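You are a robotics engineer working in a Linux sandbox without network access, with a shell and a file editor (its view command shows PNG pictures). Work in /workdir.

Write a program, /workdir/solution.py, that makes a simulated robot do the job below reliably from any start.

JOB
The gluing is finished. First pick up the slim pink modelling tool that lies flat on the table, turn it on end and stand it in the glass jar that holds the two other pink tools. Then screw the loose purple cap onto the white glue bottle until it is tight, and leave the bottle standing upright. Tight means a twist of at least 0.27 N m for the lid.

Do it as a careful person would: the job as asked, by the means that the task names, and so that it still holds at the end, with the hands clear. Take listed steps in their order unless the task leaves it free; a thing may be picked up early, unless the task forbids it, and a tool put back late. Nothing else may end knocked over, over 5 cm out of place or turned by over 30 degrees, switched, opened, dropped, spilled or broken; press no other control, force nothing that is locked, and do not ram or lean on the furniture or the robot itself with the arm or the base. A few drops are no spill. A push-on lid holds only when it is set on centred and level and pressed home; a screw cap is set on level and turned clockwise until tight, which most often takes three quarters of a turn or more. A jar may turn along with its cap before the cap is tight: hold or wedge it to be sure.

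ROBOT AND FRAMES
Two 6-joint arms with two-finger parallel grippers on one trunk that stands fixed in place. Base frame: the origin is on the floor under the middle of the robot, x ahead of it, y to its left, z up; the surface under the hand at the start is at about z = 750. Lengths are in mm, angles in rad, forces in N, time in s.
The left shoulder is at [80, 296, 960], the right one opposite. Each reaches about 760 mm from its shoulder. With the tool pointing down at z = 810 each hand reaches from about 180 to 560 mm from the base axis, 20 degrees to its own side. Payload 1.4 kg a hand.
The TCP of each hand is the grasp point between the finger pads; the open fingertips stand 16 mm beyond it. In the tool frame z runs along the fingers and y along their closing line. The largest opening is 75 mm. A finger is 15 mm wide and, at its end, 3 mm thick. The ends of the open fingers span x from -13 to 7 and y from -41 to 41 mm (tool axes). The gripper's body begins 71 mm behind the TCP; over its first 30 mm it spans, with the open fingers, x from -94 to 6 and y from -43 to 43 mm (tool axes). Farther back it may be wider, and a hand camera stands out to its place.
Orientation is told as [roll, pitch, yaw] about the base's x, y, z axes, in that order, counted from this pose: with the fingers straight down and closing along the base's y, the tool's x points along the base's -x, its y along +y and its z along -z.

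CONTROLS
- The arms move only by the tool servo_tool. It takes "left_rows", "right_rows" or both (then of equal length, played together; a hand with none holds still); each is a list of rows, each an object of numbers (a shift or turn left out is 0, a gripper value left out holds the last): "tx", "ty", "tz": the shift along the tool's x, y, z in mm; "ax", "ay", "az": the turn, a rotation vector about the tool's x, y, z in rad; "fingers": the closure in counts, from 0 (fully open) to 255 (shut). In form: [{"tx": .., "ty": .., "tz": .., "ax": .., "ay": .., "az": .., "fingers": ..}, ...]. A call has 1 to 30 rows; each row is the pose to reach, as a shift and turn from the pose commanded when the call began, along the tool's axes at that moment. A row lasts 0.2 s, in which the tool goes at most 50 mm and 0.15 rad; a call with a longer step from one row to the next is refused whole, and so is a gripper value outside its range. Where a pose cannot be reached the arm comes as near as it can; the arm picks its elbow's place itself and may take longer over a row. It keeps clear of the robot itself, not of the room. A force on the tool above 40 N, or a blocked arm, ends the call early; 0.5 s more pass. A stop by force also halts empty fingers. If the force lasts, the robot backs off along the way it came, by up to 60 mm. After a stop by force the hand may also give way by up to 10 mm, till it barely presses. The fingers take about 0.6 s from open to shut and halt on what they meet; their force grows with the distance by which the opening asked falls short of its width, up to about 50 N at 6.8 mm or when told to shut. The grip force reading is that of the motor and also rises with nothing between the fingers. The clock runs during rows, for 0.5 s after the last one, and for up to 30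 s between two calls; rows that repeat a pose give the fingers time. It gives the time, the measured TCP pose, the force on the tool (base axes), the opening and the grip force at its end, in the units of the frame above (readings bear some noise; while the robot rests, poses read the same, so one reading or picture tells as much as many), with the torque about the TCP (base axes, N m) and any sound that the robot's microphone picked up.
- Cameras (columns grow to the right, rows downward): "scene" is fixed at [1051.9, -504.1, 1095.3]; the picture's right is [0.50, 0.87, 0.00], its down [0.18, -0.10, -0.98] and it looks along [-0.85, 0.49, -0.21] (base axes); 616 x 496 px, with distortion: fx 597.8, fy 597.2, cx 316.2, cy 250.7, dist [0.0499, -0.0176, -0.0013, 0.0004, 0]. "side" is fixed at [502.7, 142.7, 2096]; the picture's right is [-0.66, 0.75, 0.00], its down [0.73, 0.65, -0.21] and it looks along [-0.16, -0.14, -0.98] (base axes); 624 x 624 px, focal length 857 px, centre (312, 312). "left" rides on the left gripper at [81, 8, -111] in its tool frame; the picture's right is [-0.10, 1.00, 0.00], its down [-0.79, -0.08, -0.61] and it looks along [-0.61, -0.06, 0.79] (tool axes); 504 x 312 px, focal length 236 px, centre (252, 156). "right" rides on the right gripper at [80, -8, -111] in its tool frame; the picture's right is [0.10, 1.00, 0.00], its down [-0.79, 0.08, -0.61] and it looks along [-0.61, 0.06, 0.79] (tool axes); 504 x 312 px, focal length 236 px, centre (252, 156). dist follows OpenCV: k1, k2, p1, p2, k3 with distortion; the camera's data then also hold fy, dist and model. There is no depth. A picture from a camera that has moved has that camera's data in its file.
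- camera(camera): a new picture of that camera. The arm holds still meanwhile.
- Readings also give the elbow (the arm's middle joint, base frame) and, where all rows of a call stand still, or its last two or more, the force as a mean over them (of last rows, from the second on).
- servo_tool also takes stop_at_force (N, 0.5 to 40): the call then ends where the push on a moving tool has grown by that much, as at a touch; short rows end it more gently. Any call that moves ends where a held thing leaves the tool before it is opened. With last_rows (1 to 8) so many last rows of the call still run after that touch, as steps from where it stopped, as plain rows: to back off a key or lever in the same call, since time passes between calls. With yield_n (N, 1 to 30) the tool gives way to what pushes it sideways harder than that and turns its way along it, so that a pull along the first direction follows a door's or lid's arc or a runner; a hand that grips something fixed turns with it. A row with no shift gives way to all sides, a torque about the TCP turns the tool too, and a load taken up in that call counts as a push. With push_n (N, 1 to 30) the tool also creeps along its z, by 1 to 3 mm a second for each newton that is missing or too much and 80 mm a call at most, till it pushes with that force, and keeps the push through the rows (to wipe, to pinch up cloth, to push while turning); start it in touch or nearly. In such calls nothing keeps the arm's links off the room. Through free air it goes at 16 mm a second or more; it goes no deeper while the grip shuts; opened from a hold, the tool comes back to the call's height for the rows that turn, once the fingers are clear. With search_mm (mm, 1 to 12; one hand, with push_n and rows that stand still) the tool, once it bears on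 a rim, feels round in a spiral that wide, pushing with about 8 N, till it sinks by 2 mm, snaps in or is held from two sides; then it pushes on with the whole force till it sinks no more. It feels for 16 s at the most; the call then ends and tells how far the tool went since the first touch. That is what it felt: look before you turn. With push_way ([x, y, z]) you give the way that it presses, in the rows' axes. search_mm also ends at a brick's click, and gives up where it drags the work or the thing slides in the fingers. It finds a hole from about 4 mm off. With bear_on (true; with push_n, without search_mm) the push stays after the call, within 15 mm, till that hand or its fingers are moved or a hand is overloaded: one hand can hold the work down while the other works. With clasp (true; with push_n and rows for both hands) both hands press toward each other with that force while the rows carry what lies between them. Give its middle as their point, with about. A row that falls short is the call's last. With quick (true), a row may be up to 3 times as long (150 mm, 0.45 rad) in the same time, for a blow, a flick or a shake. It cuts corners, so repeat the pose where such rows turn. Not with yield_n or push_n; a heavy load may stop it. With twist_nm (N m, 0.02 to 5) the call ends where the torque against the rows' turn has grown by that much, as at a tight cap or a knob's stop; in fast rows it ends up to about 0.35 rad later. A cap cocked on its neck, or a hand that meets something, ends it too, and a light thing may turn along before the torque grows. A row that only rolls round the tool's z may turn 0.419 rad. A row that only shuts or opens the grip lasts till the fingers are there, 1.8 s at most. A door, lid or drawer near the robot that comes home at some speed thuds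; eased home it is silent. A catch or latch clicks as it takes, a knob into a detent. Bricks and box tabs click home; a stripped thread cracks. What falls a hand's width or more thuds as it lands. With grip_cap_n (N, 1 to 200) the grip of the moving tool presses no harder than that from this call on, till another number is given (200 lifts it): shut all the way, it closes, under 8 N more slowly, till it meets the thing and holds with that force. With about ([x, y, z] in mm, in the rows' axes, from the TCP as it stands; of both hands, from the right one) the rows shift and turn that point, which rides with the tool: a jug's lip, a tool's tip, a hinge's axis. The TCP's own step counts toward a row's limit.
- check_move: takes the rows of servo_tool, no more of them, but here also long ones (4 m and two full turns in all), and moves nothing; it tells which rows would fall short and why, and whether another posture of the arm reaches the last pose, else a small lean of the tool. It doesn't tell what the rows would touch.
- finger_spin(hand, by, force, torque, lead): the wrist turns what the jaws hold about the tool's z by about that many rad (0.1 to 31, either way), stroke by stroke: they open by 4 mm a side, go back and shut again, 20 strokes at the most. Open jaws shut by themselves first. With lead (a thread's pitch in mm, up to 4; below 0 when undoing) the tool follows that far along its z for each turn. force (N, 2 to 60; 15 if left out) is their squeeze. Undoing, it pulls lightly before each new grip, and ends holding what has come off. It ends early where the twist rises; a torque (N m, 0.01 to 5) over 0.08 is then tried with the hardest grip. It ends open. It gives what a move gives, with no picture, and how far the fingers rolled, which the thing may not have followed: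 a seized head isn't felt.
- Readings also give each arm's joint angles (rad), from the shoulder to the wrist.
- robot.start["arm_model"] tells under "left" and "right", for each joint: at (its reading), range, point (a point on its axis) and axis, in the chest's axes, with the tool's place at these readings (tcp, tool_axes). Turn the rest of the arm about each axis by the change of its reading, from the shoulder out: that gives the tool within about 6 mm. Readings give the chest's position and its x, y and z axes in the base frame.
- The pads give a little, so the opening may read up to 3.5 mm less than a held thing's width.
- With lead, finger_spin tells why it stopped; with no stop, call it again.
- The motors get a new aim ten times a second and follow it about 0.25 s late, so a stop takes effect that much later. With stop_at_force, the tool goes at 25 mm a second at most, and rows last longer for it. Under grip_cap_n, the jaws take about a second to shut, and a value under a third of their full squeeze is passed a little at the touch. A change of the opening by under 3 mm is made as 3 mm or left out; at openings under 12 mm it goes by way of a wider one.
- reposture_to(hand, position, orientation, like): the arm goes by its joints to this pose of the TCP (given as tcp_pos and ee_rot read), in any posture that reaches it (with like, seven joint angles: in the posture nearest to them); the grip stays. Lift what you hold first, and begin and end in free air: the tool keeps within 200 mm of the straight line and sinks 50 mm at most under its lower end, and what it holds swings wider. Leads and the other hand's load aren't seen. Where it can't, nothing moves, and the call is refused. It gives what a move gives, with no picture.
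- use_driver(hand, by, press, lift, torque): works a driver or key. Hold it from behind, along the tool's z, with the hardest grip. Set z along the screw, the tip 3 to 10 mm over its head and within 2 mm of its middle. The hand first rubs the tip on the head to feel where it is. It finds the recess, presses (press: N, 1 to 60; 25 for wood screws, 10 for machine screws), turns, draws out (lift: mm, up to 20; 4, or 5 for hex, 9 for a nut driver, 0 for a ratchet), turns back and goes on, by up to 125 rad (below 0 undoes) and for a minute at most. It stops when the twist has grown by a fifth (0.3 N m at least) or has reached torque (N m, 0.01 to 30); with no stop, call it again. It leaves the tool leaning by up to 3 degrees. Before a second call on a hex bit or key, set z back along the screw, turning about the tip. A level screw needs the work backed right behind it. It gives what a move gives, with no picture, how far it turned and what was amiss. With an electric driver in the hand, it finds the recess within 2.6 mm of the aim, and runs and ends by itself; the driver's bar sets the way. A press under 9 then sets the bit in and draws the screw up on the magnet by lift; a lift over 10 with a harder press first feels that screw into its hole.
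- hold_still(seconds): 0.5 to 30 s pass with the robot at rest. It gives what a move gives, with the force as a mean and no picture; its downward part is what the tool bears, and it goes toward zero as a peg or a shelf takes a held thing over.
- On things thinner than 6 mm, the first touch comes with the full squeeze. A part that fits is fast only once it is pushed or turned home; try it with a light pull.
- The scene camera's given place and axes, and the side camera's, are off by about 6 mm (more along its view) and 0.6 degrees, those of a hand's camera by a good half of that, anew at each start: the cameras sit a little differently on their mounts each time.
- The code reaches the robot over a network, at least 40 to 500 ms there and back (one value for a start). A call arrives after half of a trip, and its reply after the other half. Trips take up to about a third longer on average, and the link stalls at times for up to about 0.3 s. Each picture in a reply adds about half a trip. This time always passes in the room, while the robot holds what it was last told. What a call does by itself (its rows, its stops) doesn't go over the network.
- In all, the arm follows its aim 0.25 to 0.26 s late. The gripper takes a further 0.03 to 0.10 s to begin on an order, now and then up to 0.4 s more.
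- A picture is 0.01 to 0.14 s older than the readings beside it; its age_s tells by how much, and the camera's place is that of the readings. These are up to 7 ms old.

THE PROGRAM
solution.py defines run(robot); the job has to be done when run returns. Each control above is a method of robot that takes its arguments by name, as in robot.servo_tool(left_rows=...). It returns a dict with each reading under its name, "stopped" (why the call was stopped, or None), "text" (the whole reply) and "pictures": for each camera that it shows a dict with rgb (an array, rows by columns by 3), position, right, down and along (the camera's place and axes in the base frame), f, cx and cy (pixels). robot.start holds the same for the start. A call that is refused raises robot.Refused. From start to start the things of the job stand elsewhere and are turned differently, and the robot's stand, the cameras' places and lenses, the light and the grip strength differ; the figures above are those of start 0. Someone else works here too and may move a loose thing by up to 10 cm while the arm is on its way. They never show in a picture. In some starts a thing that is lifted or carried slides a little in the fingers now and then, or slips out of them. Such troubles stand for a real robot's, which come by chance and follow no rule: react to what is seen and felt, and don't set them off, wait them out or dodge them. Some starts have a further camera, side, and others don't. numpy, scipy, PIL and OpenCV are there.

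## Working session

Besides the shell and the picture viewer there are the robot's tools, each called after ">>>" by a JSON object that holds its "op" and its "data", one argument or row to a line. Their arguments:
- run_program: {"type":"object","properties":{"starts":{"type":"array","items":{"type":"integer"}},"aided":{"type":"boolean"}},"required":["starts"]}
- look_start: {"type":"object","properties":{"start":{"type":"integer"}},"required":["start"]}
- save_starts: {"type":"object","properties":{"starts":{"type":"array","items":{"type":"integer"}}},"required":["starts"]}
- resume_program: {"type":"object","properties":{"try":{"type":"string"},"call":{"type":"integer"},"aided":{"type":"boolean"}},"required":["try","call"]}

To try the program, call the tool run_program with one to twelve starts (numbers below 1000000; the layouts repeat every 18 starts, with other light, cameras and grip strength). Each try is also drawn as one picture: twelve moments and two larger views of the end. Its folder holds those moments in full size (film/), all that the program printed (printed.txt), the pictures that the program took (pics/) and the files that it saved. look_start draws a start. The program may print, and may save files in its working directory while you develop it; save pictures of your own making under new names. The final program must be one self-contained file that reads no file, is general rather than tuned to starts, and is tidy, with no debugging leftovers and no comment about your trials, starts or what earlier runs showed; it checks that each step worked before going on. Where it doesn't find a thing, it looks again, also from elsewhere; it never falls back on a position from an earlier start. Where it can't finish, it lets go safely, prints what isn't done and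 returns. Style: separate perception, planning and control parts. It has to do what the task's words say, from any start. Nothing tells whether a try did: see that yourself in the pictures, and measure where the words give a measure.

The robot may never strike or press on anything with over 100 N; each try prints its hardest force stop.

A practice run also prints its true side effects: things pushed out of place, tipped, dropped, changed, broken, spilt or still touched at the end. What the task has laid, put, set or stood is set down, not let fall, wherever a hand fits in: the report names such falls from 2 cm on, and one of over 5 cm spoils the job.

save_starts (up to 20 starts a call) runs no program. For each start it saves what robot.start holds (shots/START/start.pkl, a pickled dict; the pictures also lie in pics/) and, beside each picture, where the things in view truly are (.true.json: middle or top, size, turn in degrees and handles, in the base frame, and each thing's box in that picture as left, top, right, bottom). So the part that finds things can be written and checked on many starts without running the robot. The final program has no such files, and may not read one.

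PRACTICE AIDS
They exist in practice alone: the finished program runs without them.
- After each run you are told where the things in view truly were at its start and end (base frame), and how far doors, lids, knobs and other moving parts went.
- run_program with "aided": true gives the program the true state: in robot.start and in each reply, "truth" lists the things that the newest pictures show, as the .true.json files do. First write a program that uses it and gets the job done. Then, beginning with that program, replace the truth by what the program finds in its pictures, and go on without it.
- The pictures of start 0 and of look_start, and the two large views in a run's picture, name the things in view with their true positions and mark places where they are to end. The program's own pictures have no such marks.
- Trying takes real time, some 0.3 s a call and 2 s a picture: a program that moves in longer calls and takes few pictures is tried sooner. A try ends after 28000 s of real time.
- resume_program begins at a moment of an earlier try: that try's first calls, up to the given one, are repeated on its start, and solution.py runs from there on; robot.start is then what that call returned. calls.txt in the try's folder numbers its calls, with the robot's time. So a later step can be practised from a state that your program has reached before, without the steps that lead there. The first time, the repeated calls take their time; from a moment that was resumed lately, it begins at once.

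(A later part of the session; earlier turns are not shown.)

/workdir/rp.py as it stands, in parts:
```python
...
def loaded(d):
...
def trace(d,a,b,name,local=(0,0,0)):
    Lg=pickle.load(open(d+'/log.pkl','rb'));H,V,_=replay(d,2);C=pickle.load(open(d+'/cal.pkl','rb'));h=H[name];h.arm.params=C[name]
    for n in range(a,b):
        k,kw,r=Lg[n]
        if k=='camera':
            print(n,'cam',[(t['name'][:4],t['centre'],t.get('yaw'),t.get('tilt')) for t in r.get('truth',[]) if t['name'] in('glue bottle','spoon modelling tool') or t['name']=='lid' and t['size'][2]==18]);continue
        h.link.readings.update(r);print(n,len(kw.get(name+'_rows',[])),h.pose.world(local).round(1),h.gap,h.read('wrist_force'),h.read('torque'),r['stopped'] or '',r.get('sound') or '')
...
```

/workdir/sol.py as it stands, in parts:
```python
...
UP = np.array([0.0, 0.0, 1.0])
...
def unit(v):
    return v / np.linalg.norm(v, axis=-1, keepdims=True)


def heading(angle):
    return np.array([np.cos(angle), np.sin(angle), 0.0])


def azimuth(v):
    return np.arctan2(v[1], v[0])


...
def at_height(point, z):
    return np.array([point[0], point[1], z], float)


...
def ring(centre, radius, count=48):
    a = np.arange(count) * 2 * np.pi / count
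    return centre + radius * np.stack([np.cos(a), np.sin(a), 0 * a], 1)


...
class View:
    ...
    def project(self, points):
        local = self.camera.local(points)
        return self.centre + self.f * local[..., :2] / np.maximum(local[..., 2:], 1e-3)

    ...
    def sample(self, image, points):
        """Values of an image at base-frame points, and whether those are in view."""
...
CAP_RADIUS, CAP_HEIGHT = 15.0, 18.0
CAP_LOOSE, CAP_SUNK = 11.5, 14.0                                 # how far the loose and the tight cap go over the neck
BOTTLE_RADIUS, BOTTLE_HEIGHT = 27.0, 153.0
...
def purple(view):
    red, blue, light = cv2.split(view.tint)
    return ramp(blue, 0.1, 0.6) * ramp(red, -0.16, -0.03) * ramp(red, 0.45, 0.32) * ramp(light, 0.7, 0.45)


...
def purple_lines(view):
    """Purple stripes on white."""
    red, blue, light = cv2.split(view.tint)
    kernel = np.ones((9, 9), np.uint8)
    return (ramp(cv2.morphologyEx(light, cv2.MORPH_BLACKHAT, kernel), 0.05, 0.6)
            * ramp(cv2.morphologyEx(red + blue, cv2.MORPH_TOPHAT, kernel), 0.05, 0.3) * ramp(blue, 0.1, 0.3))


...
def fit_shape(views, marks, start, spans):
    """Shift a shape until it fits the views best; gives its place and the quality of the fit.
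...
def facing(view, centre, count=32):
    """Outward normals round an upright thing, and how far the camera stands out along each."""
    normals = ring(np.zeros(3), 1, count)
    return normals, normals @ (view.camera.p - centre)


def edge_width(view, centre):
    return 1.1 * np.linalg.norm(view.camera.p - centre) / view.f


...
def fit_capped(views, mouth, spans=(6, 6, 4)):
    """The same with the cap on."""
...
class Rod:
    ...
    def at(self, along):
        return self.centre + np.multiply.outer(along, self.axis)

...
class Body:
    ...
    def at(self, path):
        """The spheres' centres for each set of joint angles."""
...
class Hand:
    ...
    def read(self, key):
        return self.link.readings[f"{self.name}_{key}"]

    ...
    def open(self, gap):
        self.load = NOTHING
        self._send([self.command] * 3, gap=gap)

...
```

>>> {"op": "run_program", "data": {
  "starts": [8,9,11,12,13,14,16,17],
  "aided": true
}}

```text
start 8: the program ran to its end; ended at 1331 s after 682 calls; force stops 0; side effects: glue tipped; glue was pushed out of place; picture: runs/026_start8/film.png
truly, at the start (base frame, mm): spoon modelling tool middle [501.0, -53.0, 754.0], turned 78.0 degrees; tool jar top [540.0, 61.0, 756.0], turned 111.0 degrees; glue bottle middle [461.0, 234.0, 826.0], turned 177.0 degrees; paint brush middle [341.0, 194.0, 837.0], turned 90.0 degrees; paint brush middle [334.0, 150.0, 838.0], turned 91.0 degrees; paint brush middle [376.0, 165.0, 837.0], turned 90.0 degrees; brush cup middle [350.0, 170.0, 795.0], turned 90.0 degrees; banding wheel plate middle [385.0, 335.0, 800.0], turned to -0.0 degrees (shut 0.0, open 360.0); banding wheel middle [385.0, 335.0, 770.0], turned 90.0 degrees; clear plastic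 bag middle [402.0, -232.0, 770.0]; lid middle [420.0, 110.0, 759.0], turned 90.0 degrees; white clay ball middle [397.0, -256.0, 772.0]; lid middle [545.0, -210.0, 969.0], turned 130.0 degrees; blue paint pot lid middle [522.0, 312.0, 779.0], turned 90.0 degrees; yellow paint pot lid middle [535.0, 200.0, 779.0], turned 90.0 degrees; blue paint pot middle [522.0, 312.0, 765.0], turned 90.0 degrees
truly, at the end (base frame, mm): spoon modelling tool middle [531.0, 44.0, 836.0], turned -102.0 degrees; tool jar top [539.0, 61.0, 756.0], turned 112.0 degrees; glue bottle middle [430.0, 121.0, 777.0], turned 161.0 degrees; banding wheel plate middle [385.0, 335.0, 800.0], turned to -0.0 degrees (shut 0.0, open 360.0); paint brush middle [341.0, 194.0, 837.0], turned 90.0 degrees; lid middle [545.0, -210.0, 969.0], turned 130.0 degrees; resin lamp middle [405.0, 560.0, 795.0], turned 90.0 degrees; banding wheel middle [385.0, 335.0, 770.0], turned 90.0 degrees; resin lamp button middle [440.0, 610.0, 843.0], slid to -0.0 (shut 0.0, open 2.0); clear plastic bag middle [402.0, -232.0, 770.0]; paint brush middle [376.0, 165.0, 837.0], turned 90.0 degrees; paint brush middle [334.0, 150.0, 838.0], turned 91.0 degrees; white clay ball middle [397.0, -256.0, 772.0]; resin lamp drawer middle [442.0, 560.0, 774.0], slid to 0.0 (shut 0.0, open 100.0); brush cup middle [350.0, 170.0, 795.0], turned 90.0 degrees; resin pot lid middle [528.0, 441.0, 779.0], turned 90.0 degrees
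truly, parts that move: banding wheel plate turns from 0 (shut) to 360 (open) degrees: -0 at the start, -0 to -0 on the way, -0 at the end; resin lamp button slides from 0 (shut) to 2 (open) mm: -0 at the start, -0 to -0 on the way, -0 at the end; resin lamp drawer slides from 0 (shut) to 100 (open) mm: 0 at the start, 0 to 0 on the way, 0 at the end; pink booklet cover turns from 0 (shut) to 178 (open) degrees: -0 at the start, -0 to -0 on the way, -0 at the end
cpu 273 ["260   LOWFIT bottle's band 0.17", "Setback: the bottle's band is not seen where it should be", 'Setback: the glue bottle is not found', 'Setback: the glue bottle is not found', 'Setback: the glue bottle is not found', 'Setback: the glue bottle is not found', 'Setback: the glue bottle is not found', 'Not done: the cap is not tight on the upright glue bottle']

start 9: the program ran to its end; ended at 915 s after 419 calls; force stops 0; side effects: none; picture: runs/026_start9/film.png
truly, at the start (base frame, mm): spoon modelling tool middle [501.0, -53.0, 754.0], turned 78.0 degrees; tool jar top [540.0, 61.0, 756.0], turned 111.0 degrees; glue bottle middle [438.0, 228.0, 826.0], turned 142.0 degrees; paint brush middle [341.0, 194.0, 837.0], turned 90.0 degrees; paint brush middle [333.0, 151.0, 838.0], turned 91.0 degrees; paint brush middle [375.0, 166.0, 837.0], turned 90.0 degrees; banding wheel plate middle [385.0, 335.0, 800.0], turned to -0.0 degrees (shut 0.0, open 360.0); brush cup middle [350.0, 170.0, 795.0], turned 90.0 degrees; banding wheel middle [385.0, 335.0, 770.0], turned 90.0 degrees; clear plastic bag middle [402.0, -232.0, 770.0]; white clay ball middle [397.0, -256.0, 772.0]; lid middle [420.0, 110.0, 759.0], turned 90.0 degrees; lid middle [545.0, -210.0, 969.0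], turned 130.0 degrees; blue paint pot lid middle [522.0, 312.0, 779.0], turned 90.0 degrees; yellow paint pot lid middle [535.0, 200.0, 779.0], turned 90.0 degrees; blue paint pot middle [522.0, 312.0, 765.0], turned 90.0 degrees
truly, at the end (base frame, mm): spoon modelling tool middle [542.0, 51.0, 830.0], turned -10.0 degrees; tool jar top [540.0, 61.0, 756.0], turned 111.0 degrees; glue bottle middle [437.0, 229.0, 826.0], turned 138.0 degrees; lid middle [437.0, 229.0, 898.0], turned 42.0 degrees; banding wheel plate middle [385.0, 335.0, 800.0], turned to -0.0 degrees (shut 0.0, open 360.0); paint brush middle [341.0, 194.0, 837.0], turned 90.0 degrees; resin lamp middle [405.0, 560.0, 795.0], turned 90.0 degrees; lid middle [545.0, -210.0, 969.0], turned 130.0 degrees; banding wheel middle [385.0, 335.0, 770.0], turned 90.0 degrees; paint brush middle [375.0, 166.0, 837.0], turned 90.0 degrees; paint brush middle [333.0, 151.0, 838.0], turned 91.0 degrees; clear plastic bag middle [402.0, -232.0, 770.0]; white clay ball middle [397.0, -256.0, 772.0]; resin lamp drawer middle [442.0, 560.0, 774.0], slid to 0.0 (shut 0.0, open 100.0); resin pot lid middle [528.0, 441.0, 779.0], turned 90.0 degrees; brush cup middle [350.0, 170.0, 795.0], turned 90.0 degrees
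truly, parts that move: banding wheel plate turns from 0 (shut) to 360 (open) degrees: -0 at the start, -0 to -0 on the way, -0 at the end; resin lamp drawer slides from 0 (shut) to 100 (open) mm: 0 at the start, 0 to 0 on the way, 0 at the end; pink booklet cover turns from 0 (shut) to 178 (open) degrees: -0 at the start, -0 to -0 on the way, -0 at the end
cpu 144 []

start 11: the program ran to its end; ended at 849 s after 426 calls; force stops 0; side effects: none; picture: runs/026_start11/film.png
truly, at the start (base frame, mm): spoon modelling tool middle [501.0, -53.0, 754.0], turned 78.0 degrees; tool jar top [540.0, 61.0, 756.0], turned 111.0 degrees; glue bottle middle [468.0, 175.0, 826.0], turned 18.0 degrees; paint brush middle [334.0, 150.0, 838.0], turned 91.0 degrees; paint brush middle [341.0, 194.0, 837.0], turned 90.0 degrees; paint brush middle [376.0, 165.0, 837.0], turned 90.0 degrees; brush cup middle [350.0, 170.0, 795.0], turned 90.0 degrees; banding wheel plate middle [385.0, 335.0, 800.0], turned to -0.0 degrees (shut 0.0, open 360.0); lid middle [420.0, 110.0, 759.0], turned 90.0 degrees; toothpick middle [295.0, 15.0, 751.0], turned 88.0 degrees; clear plastic bag middle [402.0, -232.0, 770.0]; white clay ball middle [397.0, -256.0, 772.0]; magenta clay pendant middle [331.0, -5.0, 755.0], turned 108.0 degrees; banding wheel middle [385.0, 335.0, 770.0], turned 90.0 degrees; pendant cord end middle [308.0, -31.0, 751.0]; ball modelling tool middle [537.0, 66.0, 825.0], turned 116.0 degrees
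truly, at the end (base frame, mm): spoon modelling tool middle [537.0, 47.0, 831.0], turned -25.0 degrees; tool jar top [540.0, 61.0, 756.0], turned 111.0 degrees; glue bottle middle [470.0, 177.0, 826.0], turned 15.0 degrees; banding wheel plate middle [385.0, 335.0, 800.0], turned to -0.0 degrees (shut 0.0, open 360.0); paint brush middle [341.0, 194.0, 837.0], turned 90.0 degrees; resin lamp middle [405.0, 560.0, 795.0], turned 90.0 degrees; banding wheel middle [385.0, 335.0, 770.0], turned 90.0 degrees; lid middle [545.0, -210.0, 969.0], turned 130.0 degrees; lid middle [470.0, 177.0, 898.0], turned 177.0 degrees; paint brush middle [376.0, 165.0, 837.0], turned 90.0 degrees; clear plastic bag middle [402.0, -232.0, 770.0]; paint brush middle [334.0, 150.0, 838.0], turned 91.0 degrees; white clay ball middle [397.0, -256.0, 772.0]; resin lamp drawer middle [442.0, 560.0, 774.0], slid to 0.0 (shut 0.0, open 100.0); brush cup middle [350.0, 170.0, 795.0], turned 90.0 degrees; resin pot lid middle [528.0, 441.0, 779.0], turned 90.0 degrees
truly, parts that move: banding wheel plate turns from 0 (shut) to 360 (open) degrees: -0 at the start, -0 to -0 on the way, -0 at the end; resin lamp drawer slides from 0 (shut) to 100 (open) mm: 0 at the start, 0 to 0 on the way, 0 at the end; pink booklet cover turns from 0 (shut) to 178 (open) degrees: -0 at the start, -0 to -0 on the way, -0 at the end; resin lamp button slides from 0 (shut) to 2 (open) mm: -0 at the start, -0 to -0 on the way, -0 at the end
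cpu 141 []

start 12: the program ran to its end; ended at 1045 s after 495 calls; force stops 0; side effects: none; picture: runs/026_start12/film.png
truly, at the start (base frame, mm): spoon modelling tool middle [501.0, -103.0, 754.0], turned 78.0 degrees; tool jar top [540.0, 11.0, 756.0], turned 111.0 degrees; glue bottle middle [450.0, 160.0, 826.0], turned -79.0 degrees; paint brush middle [341.0, 144.0, 837.0], turned 90.0 degrees; paint brush middle [375.0, 116.0, 837.0], turned 90.0 degrees; paint brush middle [334.0, 101.0, 838.0], turned 91.0 degrees; banding wheel plate middle [385.0, 285.0, 800.0], turned to -0.0 degrees (shut 0.0, open 360.0); brush cup middle [350.0, 120.0, 795.0], turned 90.0 degrees; banding wheel middle [385.0, 285.0, 770.0], turned 90.0 degrees; clear plastic bag middle [402.0, -282.0, 770.0]; white clay ball middle [397.0, -306.0, 772.0]; blue paint pot lid middle [522.0, 262.0, 779.0], turned 90.0 degrees; lid middle [420.0, 60.0, 759.0], turned 90.0 degrees; lid middle [545.0, -260.0, 969.0], turned 130.0 degrees; blue paint pot middle [522.0, 262.0, 765.0], turned 90.0 degrees; yellow paint pot lid middle [535.0, 150.0, 779.0], turned 90.0 degrees
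truly, at the end (base frame, mm): spoon modelling tool middle [539.0, -6.0, 835.0], turned -43.0 degrees; tool jar top [540.0, 11.0, 756.0], turned 111.0 degrees; glue bottle middle [449.0, 163.0, 826.0], turned -81.0 degrees; lid middle [545.0, -260.0, 969.0], turned 130.0 degrees; resin lamp middle [405.0, 510.0, 795.0], turned 90.0 degrees; banding wheel plate middle [385.0, 285.0, 800.0], turned to -0.0 degrees (shut 0.0, open 360.0); resin lamp button middle [440.0, 560.0, 843.0], slid to -0.0 (shut 0.0, open 2.0); clear plastic bag middle [402.0, -282.0, 770.0]; white clay ball middle [397.0, -306.0, 772.0]; lid middle [449.0, 163.0, 898.0], turned 41.0 degrees; banding wheel middle [385.0, 285.0, 770.0], turned 90.0 degrees; paint brush middle [341.0, 144.0, 837.0], turned 90.0 degrees; resin lamp drawer middle [442.0, 510.0, 774.0], slid to 0.0 (shut 0.0, open 100.0); water bottle middle [545.0, -260.0, 862.0], turned 130.0 degrees; resin pot lid middle [528.0, 391.0, 779.0], turned 90.0 degrees; paint brush middle [375.0, 116.0, 837.0], turned 90.0 degrees
truly, parts that move: banding wheel plate turns from 0 (shut) to 360 (open) degrees: -0 at the start, -0 to -0 on the way, -0 at the end; resin lamp button slides from 0 (shut) to 2 (open) mm: -0 at the start, -0 to -0 on the way, -0 at the end; resin lamp drawer slides from 0 (shut) to 100 (open) mm: 0 at the start, 0 to 0 on the way, 0 at the end; pink booklet cover turns from 0 (shut) to 178 (open) degrees: -0 at the start, -0 to -0 on the way, -0 at the end
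cpu 180 ['Setback: the right arm stopped: stopped in row 5 (right hand): the held thing left the too']

start 13: the program ran to its end; ended at 775 s after 414 calls; force stops 0; side effects: none; picture: runs/026_start13/film.png
truly, at the start (base frame, mm): spoon modelling tool middle [501.0, -53.0, 754.0], turned 78.0 degrees; tool jar top [540.0, 61.0, 756.0], turned 111.0 degrees; glue bottle middle [458.0, 177.0, 826.0], turned 138.0 degrees; paint brush middle [341.0, 194.0, 837.0], turned 90.0 degrees; paint brush middle [333.0, 151.0, 838.0], turned 91.0 degrees; paint brush middle [375.0, 166.0, 837.0], turned 90.0 degrees; brush cup middle [350.0, 170.0, 795.0], turned 90.0 degrees; banding wheel plate middle [385.0, 335.0, 800.0], turned to -0.0 degrees (shut 0.0, open 360.0); banding wheel middle [385.0, 335.0, 770.0], turned 90.0 degrees; lid middle [420.0, 110.0, 759.0], turned 90.0 degrees; clear plastic bag middle [402.0, -232.0, 770.0]; white clay ball middle [397.0, -256.0, 772.0]; yellow paint pot lid middle [535.0, 200.0, 779.0], turned 90.0 degrees; blue paint pot lid middle [522.0, 312.0, 779.0], turned 90.0 degrees; ball modelling tool middle [537.0, 66.0, 825.0], turned 116.0 degrees; yellow paint pot middle [535.0, 200.0, 765.0], turned 90.0 degrees
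truly, at the end (base frame, mm): spoon modelling tool middle [540.0, 48.0, 830.0], turned -15.0 degrees; tool jar top [539.0, 61.0, 756.0], turned 111.0 degrees; glue bottle middle [457.0, 179.0, 826.0], turned 136.0 degrees; banding wheel plate middle [385.0, 335.0, 800.0], turned to -0.0 degrees (shut 0.0, open 360.0); paint brush middle [341.0, 194.0, 837.0], turned 90.0 degrees; resin lamp middle [405.0, 560.0, 795.0], turned 90.0 degrees; lid middle [545.0, -210.0, 969.0], turned 130.0 degrees; lid middle [457.0, 179.0, 898.0], turned -178.0 degrees; banding wheel middle [385.0, 335.0, 770.0], turned 90.0 degrees; clear plastic bag middle [402.0, -232.0, 770.0]; paint brush middle [375.0, 166.0, 837.0], turned 90.0 degrees; white clay ball middle [397.0, -256.0, 772.0]; paint brush middle [333.0, 151.0, 838.0], turned 91.0 degrees; resin lamp drawer middle [442.0, 560.0, 774.0], slid to 0.0 (shut 0.0, open 100.0); resin pot lid middle [528.0, 441.0, 779.0], turned 90.0 degrees; brush cup middle [350.0, 170.0, 795.0], turned 90.0 degrees
truly, parts that move: banding wheel plate turns from 0 (shut) to 360 (open) degrees: -0 at the start, -0 to -0 on the way, -0 at the end; resin lamp drawer slides from 0 (shut) to 100 (open) mm: 0 at the start, 0 to 0 on the way, 0 at the end; pink booklet cover turns from 0 (shut) to 178 (open) degrees: -0 at the start, -0 to -0 on the way, -0 at the end; resin lamp button slides from 0 (shut) to 2 (open) mm: -0 at the start, -0 to -0 on the way, -0 at the end
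cpu 139 []

start 14: the program ran to its end; ended at 769 s after 410 calls; force stops 0; side effects: none; picture: runs/026_start14/film.png
truly, at the start (base frame, mm): spoon modelling tool middle [501.0, -53.0, 754.0], turned 78.0 degrees; tool jar top [540.0, 61.0, 756.0], turned 111.0 degrees; glue bottle middle [460.0, 193.0, 826.0], turned -124.0 degrees; paint brush middle [341.0, 194.0, 837.0], turned 90.0 degrees; paint brush middle [334.0, 150.0, 838.0], turned 91.0 degrees; paint brush middle [376.0, 165.0, 837.0], turned 90.0 degrees; brush cup middle [350.0, 170.0, 795.0], turned 90.0 degrees; banding wheel plate middle [385.0, 335.0, 800.0], turned to -0.0 degrees (shut 0.0, open 360.0); banding wheel middle [385.0, 335.0, 770.0], turned 90.0 degrees; lid middle [420.0, 110.0, 759.0], turned 90.0 degrees; clear plastic bag middle [402.0, -232.0, 770.0]; white clay ball middle [397.0, -256.0, 772.0]; yellow paint pot lid middle [535.0, 200.0, 779.0], turned 90.0 degrees; blue paint pot lid middle [522.0, 312.0, 779.0], turned 90.0 degrees; ball modelling tool middle [537.0, 66.0, 825.0], turned 116.0 degrees; lid middle [545.0, -210.0, 969.0], turned 130.0 degrees
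truly, at the end (base frame, mm): spoon modelling tool middle [547.0, 47.0, 835.0], turned -49.0 degrees; tool jar top [540.0, 61.0, 756.0], turned 111.0 degrees; glue bottle middle [459.0, 196.0, 826.0], turned -126.0 degrees; banding wheel plate middle [385.0, 335.0, 800.0], turned to -0.0 degrees (shut 0.0, open 360.0); paint brush middle [341.0, 194.0, 837.0], turned 90.0 degrees; lid middle [459.0, 196.0, 898.0], turned 47.0 degrees; lid middle [545.0, -210.0, 969.0], turned 130.0 degrees; resin lamp middle [405.0, 560.0, 795.0], turned 90.0 degrees; banding wheel middle [385.0, 335.0, 770.0], turned 90.0 degrees; clear plastic bag middle [402.0, -232.0, 770.0]; white clay ball middle [397.0, -256.0, 772.0]; paint brush middle [376.0, 165.0, 837.0], turned 90.0 degrees; paint brush middle [334.0, 150.0, 838.0], turned 91.0 degrees; resin lamp drawer middle [442.0, 560.0, 774.0], slid to 0.0 (shut 0.0, open 100.0); resin pot lid middle [528.0, 441.0, 779.0], turned 90.0 degrees; brush cup middle [350.0, 170.0, 795.0], turned 90.0 degrees
truly, parts that move: banding wheel plate turns from 0 (shut) to 360 (open) degrees: -0 at the start, -0 to -0 on the way, -0 at the end; resin lamp drawer slides from 0 (shut) to 100 (open) mm: 0 at the start, 0 to 0 on the way, 0 at the end; pink booklet cover turns from 0 (shut) to 178 (open) degrees: -0 at the start, -0 to -0 on the way, -0 at the end; resin lamp button slides from 0 (shut) to 2 (open) mm: -0 at the start, -0 to -0 on the way, -0 at the end
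cpu 146 []

start 16: the program ran to its end; ended at 855 s after 416 calls; force stops 0; side effects: none; picture: runs/026_start16/film.png
truly, at the start (base frame, mm): spoon modelling tool middle [501.0, -53.0, 754.0], turned 78.0 degrees; tool jar top [540.0, 61.0, 756.0], turned 111.0 degrees; glue bottle middle [461.0, 190.0, 826.0], turned -36.0 degrees; paint brush middle [341.0, 194.0, 837.0], turned 90.0 degrees; paint brush middle [334.0, 150.0, 838.0], turned 91.0 degrees; paint brush middle [376.0, 165.0, 837.0], turned 90.0 degrees; brush cup middle [350.0, 170.0, 795.0], turned 90.0 degrees; banding wheel plate middle [385.0, 335.0, 800.0], turned to -0.0 degrees (shut 0.0, open 360.0); clear plastic bag middle [402.0, -232.0, 770.0]; lid middle [420.0, 110.0, 759.0], turned 90.0 degrees; white clay ball middle [397.0, -256.0, 772.0]; toothpick middle [295.0, 15.0, 751.0], turned 88.0 degrees; banding wheel middle [385.0, 335.0, 770.0], turned 90.0 degrees; magenta clay pendant middle [331.0, -5.0, 755.0], turned 108.0 degrees; lid middle [545.0, -210.0, 969.0], turned 130.0 degrees; pendant cord end middle [308.0, -31.0, 751.0]
truly, at the end (base frame, mm): spoon modelling tool middle [543.0, 52.0, 830.0], turned -6.0 degrees; tool jar top [540.0, 61.0, 756.0], turned 111.0 degrees; glue bottle middle [460.0, 194.0, 826.0], turned -41.0 degrees; banding wheel plate middle [385.0, 335.0, 800.0], turned to -0.0 degrees (shut 0.0, open 360.0); paint brush middle [341.0, 194.0, 837.0], turned 90.0 degrees; lid middle [460.0, 194.0, 898.0], turned 169.0 degrees; resin lamp middle [405.0, 560.0, 795.0], turned 90.0 degrees; lid middle [545.0, -210.0, 969.0], turned 130.0 degrees; banding wheel middle [385.0, 335.0, 770.0], turned 90.0 degrees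; clear plastic bag middle [402.0, -232.0, 770.0]; paint brush middle [376.0, 165.0, 837.0], turned 90.0 degrees; paint brush middle [334.0, 150.0, 838.0], turned 91.0 degrees; white clay ball middle [397.0, -256.0, 772.0]; resin lamp drawer middle [442.0, 560.0, 774.0], slid to 0.0 (shut 0.0, open 100.0); brush cup middle [350.0, 170.0, 795.0], turned 90.0 degrees; resin pot lid middle [528.0, 441.0, 779.0], turned 90.0 degrees
truly, parts that move: banding wheel plate turns from 0 (shut) to 360 (open) degrees: -0 at the start, -0 to -0 on the way, -0 at the end; resin lamp drawer slides from 0 (shut) to 100 (open) mm: 0 at the start, 0 to 0 on the way, 0 at the end; pink booklet cover turns from 0 (shut) to 178 (open) degrees: -0 at the start, -0 to -0 on the way, -0 at the end
cpu 139 []

start 17: the program ran to its end; ended at 1518 s after 789 calls; force stops 0; side effects: none; picture: runs/026_start17/film.png
truly, at the start (base frame, mm): spoon modelling tool middle [501.0, -103.0, 754.0], turned 78.0 degrees; tool jar top [540.0, 11.0, 756.0], turned 111.0 degrees; glue bottle middle [455.0, 168.0, 826.0], turned 157.0 degrees; paint brush middle [341.0, 144.0, 837.0], turned 90.0 degrees; paint brush middle [334.0, 101.0, 838.0], turned 91.0 degrees; paint brush middle [375.0, 116.0, 837.0], turned 90.0 degrees; brush cup middle [350.0, 120.0, 795.0], turned 90.0 degrees; banding wheel plate middle [385.0, 285.0, 800.0], turned to -0.0 degrees (shut 0.0, open 360.0); banding wheel middle [385.0, 285.0, 770.0], turned 90.0 degrees; clear plastic bag middle [402.0, -282.0, 770.0]; white clay ball middle [397.0, -306.0, 772.0]; lid middle [420.0, 60.0, 759.0], turned 90.0 degrees; lid middle [545.0, -260.0, 969.0], turned 130.0 degrees; blue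 paint pot lid middle [522.0, 262.0, 779.0], turned 90.0 degrees; toothpick middle [295.0, -35.0, 751.0], turned 88.0 degrees; yellow paint pot lid middle [535.0, 150.0, 779.0], turned 90.0 degrees
truly, at the end (base frame, mm): spoon modelling tool middle [539.0, 0.0, 830.0], turned -24.0 degrees; tool jar top [539.0, 11.0, 756.0], turned 111.0 degrees; glue bottle middle [452.0, 169.0, 826.0], turned -11.0 degrees; resin lamp middle [405.0, 510.0, 795.0], turned 90.0 degrees; banding wheel plate middle [385.0, 285.0, 800.0], turned to -0.0 degrees (shut 0.0, open 360.0); resin lamp button middle [440.0, 560.0, 843.0], slid to -0.0 (shut 0.0, open 2.0); lid middle [545.0, -260.0, 969.0], turned 130.0 degrees; lid middle [452.0, 169.0, 898.0], turned -138.0 degrees; clear plastic bag middle [402.0, -282.0, 770.0]; white clay ball middle [397.0, -306.0, 772.0]; banding wheel middle [385.0, 285.0, 770.0], turned 90.0 degrees; resin lamp drawer middle [442.0, 510.0, 774.0], slid to 0.0 (shut 0.0, open 100.0); paint brush middle [341.0, 144.0, 837.0], turned 90.0 degrees; resin pot lid middle [528.0, 391.0, 779.0], turned 90.0 degrees; water bottle middle [545.0, -260.0, 862.0], turned 130.0 degrees; paint brush middle [375.0, 116.0, 837.0], turned 90.0 degrees
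truly, parts that move: banding wheel plate turns from 0 (shut) to 360 (open) degrees: -0 at the start, -0 to -0 on the way, -0 at the end; resin lamp button slides from 0 (shut) to 2 (open) mm: -0 at the start, -0 to -0 on the way, -0 at the end; resin lamp drawer slides from 0 (shut) to 100 (open) mm: 0 at the start, 0 to 0 on the way, 0 at the end; pink booklet cover turns from 0 (shut) to 178 (open) degrees: -0 at the start, -0 to -0 on the way, -0 at the end
cpu 292 ['221   LOWFIT capped bottle 0.24', 'Setback: the capped bottle is not seen where it should be', '293   LOWFIT capped bottle 0.28', 'Setback: the capped bottle is not seen where it should be', '369   LOWFIT capped bottle 0.28', '373   LOWFIT capped bottle 0.29', '384   LOWFIT capped bottle 0.25', 'Setback: the capped bottle is not seen where it should be', '459   LOWFIT capped bottle 0.31', '461   LOWFIT capped bottle 0.29', '473   LOWFIT capped bottle 0.23', 'Setback: the capped bottle is not seen where it should be', '547   LOWFIT capped bottle 0.3', '549   LOWFIT capped bottle 0.29', '570   LOWFIT capped bottle 0.28', 'Setback: the left arm stopped: stopped in row 8 (left hand): the held thing left the tool;']
```

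```bash
cd /workdir; sed -n '/pick/,$p' runs/026_start8/full.txt | cut -c1-170 | head -24; echo; sed -n '/pick/,$p' runs/026_start17/full.txt | grep -v dab | cut -c1-150; echo; head -16 runs/026_start12/full.txt | cut -c1-150
```

```text
182 pick [ -20. -105.  115.]
184 cap [418.3 105.8 750. ]
186 cap [419.4 106.2 750. ]
192 taken -1.82 28.9 [-4.9 -0.  20.4]
197 over [-4.8 -0.3 20.4] [460.9 229.9 901.2] glu[461,234,826]y177t0 lid[447,259,931]y-46t1
203 rim [-1.  -3.1 -3.1]
204 dab [0. 0. 0.] [ 4.  -0.3 -0.7]
208 dab [1.2 0.  0. ] [  0.4   0.  -11.3]
209 run 27.96 [  0. -25. 105.]
213 capped [460.9 231.1 898.2] glu[462,235,826]y177t0 lid[462,235,900]y-46t0
215 capped [461.8 232.2 898.2] glu[462,235,826]y177t0 lid[462,235,900]y-46t0
223 twist 0.02 [-3.5 -1.2 -4.5] [2.4, -0.2, 20.4]
227 capped [457.2 233.9 898.2] glu[458,237,826]y176t0 lid[458,237,899]y-151t0
235 twist 0.04 [-3.7 -1.4 -4.2] [2.4, -0.5, 20.5]
239 capped [454.7 235.3 898.2] glu[455,238,826]y175t0 lid[455,238,898]y103t0
239 tighten [ -12. -108.    0.] [10.4 14.  10.4] [ 62.2 -30.   85.   30. ]
242 capped [455.8 235.3 898.2] glu[455,238,826]y175t0 lid[455,238,898]y103t0
244 capped [455.9 234.6 898.2] glu[455,238,826]y175t0 lid[455,238,898]y103t0
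257 carried [-1.  -3.4  3.2] glu[445,166,826]y167t32 lid[441,129,887]y93t32
260   LOWFIT bottle's band 0.17
Setback: the bottle's band is not seen where it should be
332 SURVEY None [534.6  59.4 862. ] [410.2  52.6 750. ] None False 496 [0.04 0.03 0.1  0.02 0.29 0.22 0.67]
Setback: the glue bottle is not found
402 SURVEY None [534.6  59.4 861.9] [411.  58. 750.] None False 443 [0.04 0.03 0.1  0.02 0.29 0.22 0.63]

184 pick [ -20. -100.  105.]
186 cap [429.4  62.2 750. ]
188 cap [430.9  63.1 750. ]
198 taken -4.28 28.8 [-5.   0.  21.1]
202 over [-4.7 -0.3 21.2] [462.8 170.6 898.7] glu[455,168,826]y157t0 lid[443,196,930]y-65t1
211 rim [-4.5 -2.6 -1.8]
217 run 19.35 [  0. -35. 105.]
221   LOWFIT capped bottle 0.24
Setback: the capped bottle is not seen where it should be
291 SURVEY None [543.2  19.2 862.3] None [461.2 173.7 902.9] True 613 [0.21 0.06 0.12 0.03 0.3  0.25 0.56]
291 run 24.71 [  0. -35. 105.]
293   LOWFIT capped bottle 0.28
Setback: the capped bottle is not seen where it should be
363 SURVEY None [543.5  19.2 861.7] None [461.3 173.3 902.8] True 563 [0.2  0.07 0.12 0.02 0.3  0.24 0.56]
363 run 24.62 [  0. -35. 105.]
369   LOWFIT capped bottle 0.28
369 capped [462.3 171.5 902.8] glu[457,168,826]y157t0 lid[457,168,900]y-65t0
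373   LOWFIT capped bottle 0.29
373 capped [463.4 172.2 902.8] glu[457,168,826]y157t0 lid[457,168,900]y-65t0
380 twist 0.04 [-3.  -1.4 -4.9] [-1.1, 0.2, 19.1]
384   LOWFIT capped bottle 0.25
Setback: the capped bottle is not seen where it should be
455 SURVEY None [543.3  19.3 862.3] None [456.3 175.3 902.1] True 605 [0.19 0.07 0.12 0.02 0.3  0.24 0.63]
455 run 22.67 [  0. -35. 105.]
459   LOWFIT capped bottle 0.31
459 capped [458.2 173.5 902.1] glu[452,170,826]y156t0 lid[452,170,899]y-171t0
461   LOWFIT capped bottle 0.29
461 capped [457.7 172.9 902.1] glu[452,170,826]y156t0 lid[452,170,899]y-171t0
469 twist 0.07 [-1.1  0.7 -7.1] [2.0, -0.7, 17.5]
473   LOWFIT capped bottle 0.23
Setback: the capped bottle is not seen where it should be
544 SURVEY None [543.5  19.1 861.8] None [447.4 177.4 901.2] True 577 [0.18 0.07 0.12 0.02 0.31 0.24 0.63]
544 run 20.08 [  0. -35. 105.]
547   LOWFIT capped bottle 0.3
547 capped [448.3 175.2 901.2] glu[443,173,826]y154t0 lid[443,173,898]y84t0
549   LOWFIT capped bottle 0.29
549 capped [448.5 174.7 901.2] glu[443,173,826]y154t0 lid[443,173,898]y84t0
554 twist 0.06 [-10.9  -7.5  -4.9] [0.9, -2.2, 21.0]
558 capped [449.1 181.7 901.2] glu[442,178,827]y88t0 lid[442,178,898]y-21t0
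566 twist 0.18 [-10.4  -5.4  -3.5] [-0.6, -1.7, 21.4]
570   LOWFIT capped bottle 0.28
570 capped [446.6 183.6 901.2] glu[440,180,826]y-15t0 lid[440,180,898]y-127t0
570 tighten [   0. -108.    0.] [13.9 13.  13. ] [ 65.2 -20.   80.   30. ]
574 capped [448.2 183.4 901.2] glu[440,180,826]y-15t0 lid[440,180,898]y-127t0
576 capped [448.1 182.8 901.2] glu[440,180,826]y-15t0 lid[440,180,898]y-127t0
595 carried [-0.22  0.15  0.07] glu[437,74,827]y-15t1 lid[436,74,898]y-127t1
598 band [ 4.7 14.  -3.8]
602 held 52.6 [ 2.1 -0.8 -0.4]
609 tw 0.20/0.16 0.29/0.22 0.39/0.26 0.47/0.31 0.51/0.35 0.56/0.43 glu[438,73,827]y-16t0 lid[438,73,898]y-143t0
Setback: the left arm stopped: stopped in row 8 (left hand): the held thing left the tool; the commanded pose is now the measured one
690 SURVEY None [543.2  19.2 862.4] None [441.9 104.7 900.9] True 543 [0.16 0.07 0.12 0.02 0.3  0.24 0.63]
690 tighten [  0. -36.   0.] [13.6 14.4 13.6] [ 65. -30.  80.  30.]
693 capped [445.6 102.4 900.9] glu[436,99,826]y-11t0 lid[436,99,898]y-138t0
697 capped [446.  102.5 900.9] glu[436,99,826]y-11t0 lid[436,99,898]y-138t0
717 carried [ 0.57 -0.42  0.53] glu[451,169,827]y-11t1 lid[450,170,898]y-138t1
789 SURVEY None [543.3  19.4 862.3] None [456.4 173.7 900.5] True 591 [0.19 0.06 0.12 0.02 0.31 0.25 0.63]
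{'tool': [0.95, 0.94, 0.96, 0.95, 0.81], 'jar': [0.62], 'cap': [0.66, 0.58, 0.69], 'bottle': [0.97], 'capped bottle': [0.24, 0.28, 0.28, 0.29, 0.25, 0

68 SURVEY [ 505.5 -103.6  754.2] [545.    9.5 862.3] [426.2  58.2 750. ] [458.  158.5 902.9] False 767 [0.13 0.03 0.11 0.01 0.65 0.28 0.96]
68 plan [-2.8 10.2  7.9  9.  10.4] [  1. -36.   0.  -6.] [-20. -70.   0.]
76 down [-1.1 -0.9  0.5] [-1.1, -1.0, 4.6]
77 closed 7.9 [-2.3 -1.1 -0.2]
Setback: the right arm stopped: stopped in row 5 (right hand): the held thing left the tool; the commanded pose is now the measured one
148 SURVEY [ 465.9 -127.1  754.2] [544.8   9.5 862.6] [426.2  58.1 750. ] [458.2 158.5 902.6] False 782 [0.13 0.02 0.11 0.01 0.7  0.28 0.95]
148 plan [ 0.7 13.  10.2 12.  11.2] [1. 0. 0. 0.] [ 10. -50.   0.]
155 down [0.1 0.7 1.3] [-1.8, -1.5, 6.5]
156 closed 8.3 [-0.4  0.6  1. ]
163 plan [11.9 11.9] [ 1. 36. -3.  0.] None
172 down [ 0.27 -0.12  0.95] [-3.6, -0.6, 4.1]
173 closed 8.3 [-0.51 -0.5   0.78]
174 insertion room 19.33
183 errors [-15.1  -2.6  -3.1] [-8.6 -1.7 -3.4] [ 0.62  0.06 -0.74]
189 in [-0.9  0.1 -8.6] [-0.4, -1.5, 2.7]
259 SURVEY None [544.9   9.4 862.5] [426.1  58.2 750. ] [458.1 158.3 903. ] False 723 [0.13 0.03 0.09 0.02 0.28 0.21 0.51]
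```

```bash
cd /workdir && OMP_NUM_THREADS=1 python3 - <<'P'
from rp import *
trace('runs/026_start8',244,262,'left',(-1,0,9))
trace('runs/026_start9',[int(l.split()[0]) for l in open('runs/026_start9/full.txt') if 'carried' in l][0]-12,[int(l.split()[0]) for l in open('runs/026_start9/full.txt') if 'carried' in l][0],'left',(-1,0,9))
H,V,Lg,tr=loaded('runs/026_start8')
ims=[v.rgb[...,::-1] for v in V if v.n in(244,257,260)]
H,V,Lg,tr=loaded('runs/026_start17')
ims+=[v.rgb[...,::-1] for v in V if v.n in(221,473,574)]
cv2.imwrite('v/a.png',np.vstack([np.hstack(ims[:3]),np.hstack(ims[3:])]))
P
```

```text
244 cam [('spoo', [531.0, 44.0, 836.0], -102.0, 98), ('glue', [455.0, 238.0, 826.0], 175.0, 0), ('lid', [455.0, 238.0, 898.0], 103.0, 0)]
245 7 [455.3 234.4 896.9] 41.4 [-0.3, 0.6, 1.6] [0.01, 0.01, -0.04]  
246 6 [455.5 234.5 896.4] 28.6 [0.0, 0.7, 3.3] [0.11, -0.01, -0.01]  
247 3 [453.7 235.5 901.8] 28.6 [-2.7, 0.4, -5.3] [-0.05, -0.06, -0.02]  
248 2 [457.4 235.2 912.4] 27.8 [3.0, 0.5, -1.8] [0.09, 0.02, 0.0]  
249 2 [456.9 233.9 911.8] 27.8 [1.7, 1.5, 2.3] [0.17, -0.09, -0.01]  
250 2 [457.  234.7 911.6] 27.8 [-0.4, -0.4, 4.5] [0.1, -0.1, -0.04]  
251 2 [457.  234.  911.5] 27.8 [2.1, 1.7, 5.0] [0.15, -0.11, -0.02]  
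252 18 [441.9 129.7 900.3] 27.8 [3.6, 0.9, -1.4] [-0.05, -0.05, -0.04]  
253 2 [440.7 129.6 900.3] 27.8 [4.9, 0.1, -0.2] [0.09, 0.04, 0.0]  
254 2 [441.9 127.2 902.7] 27.8 [-1.3, -0.3, -3.9] [0.02, -0.03, 0.01]  
255 4 [441.6 124.7 900.6] 27.8 [1.2, -0.2, 2.8] [0.16, 0.11, 0.0]  
256 5 [441.3 123.5 899.7] 27.8 [-0.4, 0.3, 3.1] [0.13, 0.13, 0.03]  
257 cam [('spoo', [531.0, 44.0, 836.0], -102.0, 98), ('glue', [445.0, 166.0, 826.0], 167.0, 32), ('lid', [441.0, 129.0, 887.0], 93.0, 32)]
258 0 [441.3 123.2 899.6] 27.8 [-0.1, -0.6, 3.1] [0.13, 0.13, 0.03]  
259 0 [441.3 123.1 899.5] 27.8 [-1.2, -0.8, 2.2] [0.14, 0.15, 0.07]  
260 cam [('spoo', [531.0, 44.0, 836.0], -102.0, 98), ('glue', [445.0, 166.0, 826.0], 167.0, 32), ('lid', [441.0, 128.0, 886.0], 93.0, 32)]
261 3 [441.3 123.2 897.3] 40.8 [-2.5, 0.4, 0.7] [-0.06, 0.11, 0.05]  
268 2 [431.  237.7 895.4] 41.4 [4.1, 1.1, 0.5] [0.1, -0.01, -0.02]  
269 2 [430.2 236.9 896.1] 41.4 [-3.8, -0.7, -1.8] [0.02, -0.06, -0.06]  
270 6 [431.6 237.3 897. ] 28.2 [0.0, -0.3, 0.1] [-0.1, -0.01, 0.04]  
271 3 [431.3 239.7 900.9] 28.2 [-0.9, -0.1, -4.2] [-0.05, -0.08, 0.02]  
272 3 [430.9 238.5 905.3] 28.2 [1.5, -0.8, -5.1] [0.02, -0.05, 0.0]  
273 2 [431.6 238.4 908.5] 28.2 [5.9, 1.1, -3.6] [0.07, -0.03, -0.06]  
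274 20 [431.7 120.6 901.1] 28.2 [2.7, 1.2, -3.5] [0.09, 0.02, 0.0]  
275 2 [430.6 117.7 899.9] 28.2 [6.0, 0.1, -3.8] [0.09, -0.03, 0.01]  
276 2 [430.  118.2 901.9] 28.2 [-0.7, -0.3, -3.7] [0.11, -0.06, 0.0]  
277 2 [432.1 116.8 903. ] 28.2 [-0.4, 0.8, -4.2] [0.07, -0.03, 0.01]  
278 4 [434.3 117.6 896.7] 28.2 [0.2, -0.4, -1.1] [0.09, -0.01, 0.03]  
279 4 [434.8 115.6 895.5] 28.2 [1.7, 0.7, 1.5] [0.25, 0.04, -0.02]  
```

View /workdir/v/a.png

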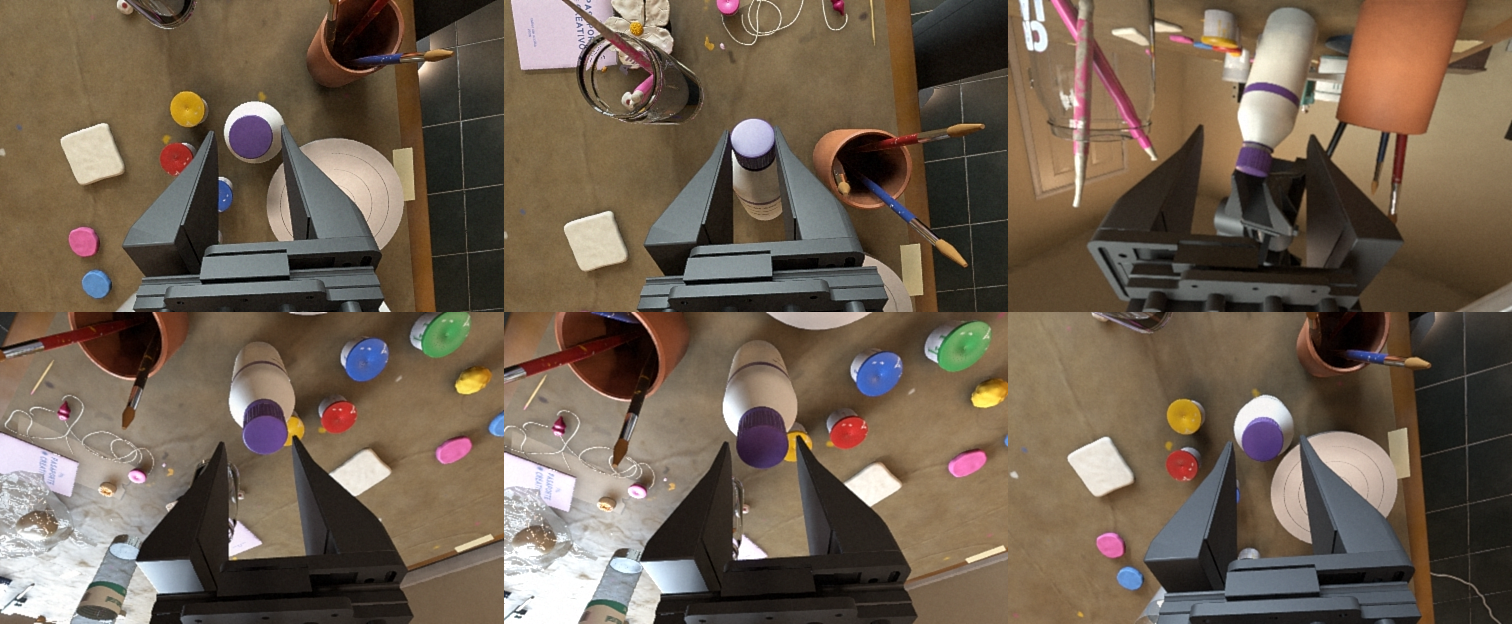

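```bash
cd /workdir && cat > t22.py <<'P'
from rp import *
import re,glob
def nums(l): return [float(x) for x in re.findall(r'-?\d+\.?\d*',l)]
rows=[]
for d in sorted(glob.glob('runs/026_start*')+glob.glob('runs/025_start*')):
    T=open(d+'/full.txt').read().split('\n');L=[l for l in T if ' capped [' in l]
    if not L: continue
    H,V,Lg,tr=loaded(d);at=lambda n:[v for v in V if v.n==n][0];x=nums(L[0]);v=at(x[0]);m=np.array(x[1:4])
    def med(p):
        a,s=v.sample(v.tint,p[None]);return np.median(a[0],0)
    n=unit(at_height(v.camera.p-m,0))
    print(d[5:],'top',med(ring(m+4*UP,8)),'side',med(m-5*UP+15*np.array([heading(azimuth(n)+a) for a in np.linspace(-.8,.8,9)])),'white',med(m-30*UP+23*np.array([heading(azimuth(n)+a) for a in np.linspace(-.8,.8,9)])),'%.2f'%fit_capped([v],m,(14,14,0))[1])
    c=v.project(m-20*UP).astype(int);sl=np.s_[max(c[1]-70,0):max(c[1]-70,0)+140,c[0]-55:c[0]+55]
    g=lambda a:cv2.cvtColor((a[sl]*255).astype(np.uint8),cv2.COLOR_GRAY2BGR)
    rows.append(np.vstack([v.rgb[sl][...,::-1],g(purple(v)),g(purple_lines(v))]))
cv2.imwrite('v/a.png',np.hstack(rows))
P
OMP_NUM_THREADS=1 python3 t22.py
```

```text
025_start19 top [ 0.08  0.6  -0.01] side [0.06 0.77 0.  ] white [-0.21  0.28  0.73] 0.40
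025_start2 top [ 0.15  0.8  -0.08] side [ 0.21  0.54 -0.55] white [-0.02  0.07  0.38] 0.48
025_start3 top [ 0.2   0.81 -0.19] side [ 0.13  0.66 -0.42] white [-0.09  0.18  0.48] 0.50
025_start6 top [ 0.16  0.8  -0.12] side [0.11 0.69 0.02] white [-0.12  0.21  0.76] 0.59
025_start7 top [0.16 0.81 0.07] side [ 0.17  0.49 -0.45] white [-0.02  0.07  0.46] 0.49
026_start11 top [ 0.16  0.84 -0.17] side [ 0.11  0.71 -0.16] white [-0.16  0.22  0.72] 0.54
026_start12 top [ 0.15  0.82 -0.15] side [0.05 0.64 0.08] white [-0.14  0.22  0.87] 0.55
026_start13 top [ 0.16  0.82 -0.05] side [ 0.15  0.57 -0.63] white [-0.05  0.13  0.14] 0.36
026_start14 top [ 0.17  0.81 -0.03] side [ 0.15  0.62 -0.42] white [-0.08  0.14  0.35] 0.52
026_start16 top [ 0.16  0.84 -0.12] side [ 0.12  0.67 -0.03] white [-0.13  0.18  0.76] 0.60
026_start17 top [ 0.15  0.78 -0.07] side [ 0.21  0.5  -0.62] white [-0.    0.03  0.28] 0.28
026_start8 top [ 0.15  0.79 -0.11] side [ 0.15  0.51 -0.51] white [-0.02  0.08  0.35] 0.38
026_start9 top [ 0.15  0.82 -0.1 ] side [ 0.1   0.68 -0.14] white [-0.16  0.2   0.79] 0.57
```

View /workdir/v/a.png

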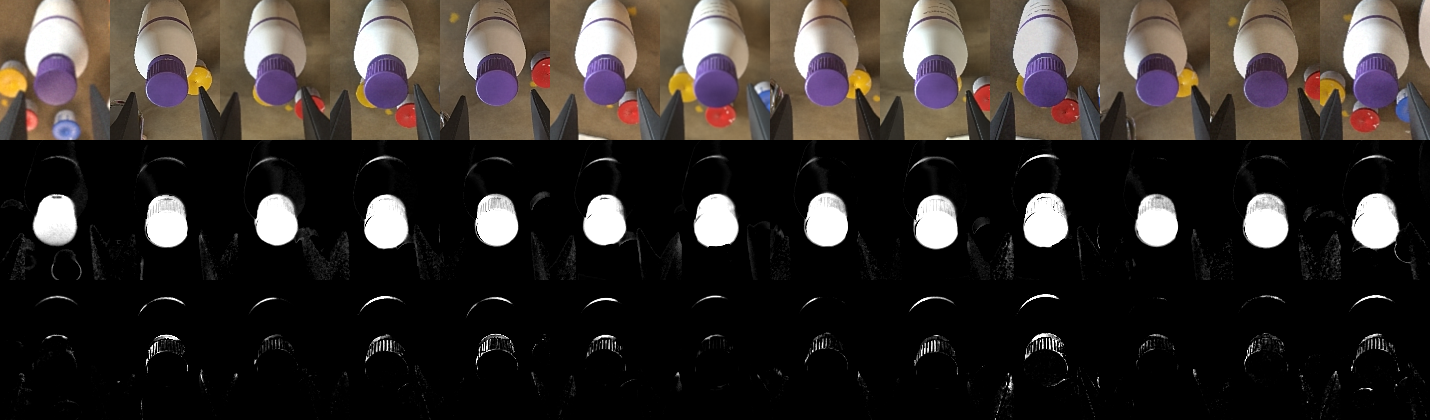

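```bash
cd /workdir && cat > t23.py <<'P'
from rp import *
import re,glob
def nums(l): return [float(x) for x in re.findall(r'-?\d+\.?\d*',l)]
def mk(low,rad,k,wb):
  def fc(views, mouth, spans):
    def marks(view):
        normals, out = facing(view, mouth);near=out[:,None]>CAP_RADIUS
        lift, width = np.where(near, -low, CAP_HEIGHT - CAP_SUNK) * UP, k*edge_width(view, mouth)
        return [(purple(view), np.array([normals * (np.where(near,rad,CAP_RADIUS) + d) + lift for d in (-width, width)]), (1, -1)),
                (purple_lines(view), normals[None, out > 60] * BOTTLE_RADIUS - 66 * UP, (wb,))]
    return fit_shape(views, marks, mouth, spans)
  return fc
D=[]
for d in sorted(glob.glob('runs/026_start*')+glob.glob('runs/025_start*')):
    T=open(d+'/full.txt').read().split('\n');L=[l for l in T if ' capped [' in l]
    if not L: continue
    H,V,Lg,tr=loaded(d);at=lambda n:[v for v in V if v.n==n][0]
    D.append([(at(nums(l)[0]),np.array(nums(l)[1:4]),np.array(nums(l)[4:7])) for l in L[:6]])
for name,f,sp in [('old',mk(14,15,1,1),0),('oldz',mk(14,15,1,1),8),('19',mk(19,14.5,1.6,.5),0),('19z',mk(19,14.5,1.6,.5),8),('21z',mk(21,14.5,1.6,.5),8)]:
    Q=[];E=[];Z=[]
    for S in D:
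        r=[f([v],m,(8,8,sp)) for v,m,t in S];Q+=[q for _,q in r];e=np.array([p-t for (p,_),(v,m,t) in zip(r,S)])[:,:2];E+=list(np.linalg.norm(e-e.mean(0),axis=1));Z+=[p[2]-m[2] for (p,_),(v,m,t) in zip(r,S)]
    print(name,'q',np.percentile(Q,[0,10,50]),'scatter %.2f'%np.sqrt(np.mean(np.square(E))),'dz %.1f %.1f'%(np.mean(Z),np.std(Z)))
P
OMP_NUM_THREADS=1 python3 t23.py
```

```text
old q [0.28 0.38 0.61] scatter 1.12 dz 0.0 0.0
oldz q [0.28 0.41 0.7 ] scatter 1.38 dz -1.3 3.3
19 q [0.38 0.43 0.58] scatter 1.11 dz 0.0 0.0
19z q [0.43 0.5  0.63] scatter 1.45 dz -0.4 3.5
21z q [0.41 0.44 0.59] scatter 1.54 dz -0.7 3.7
```

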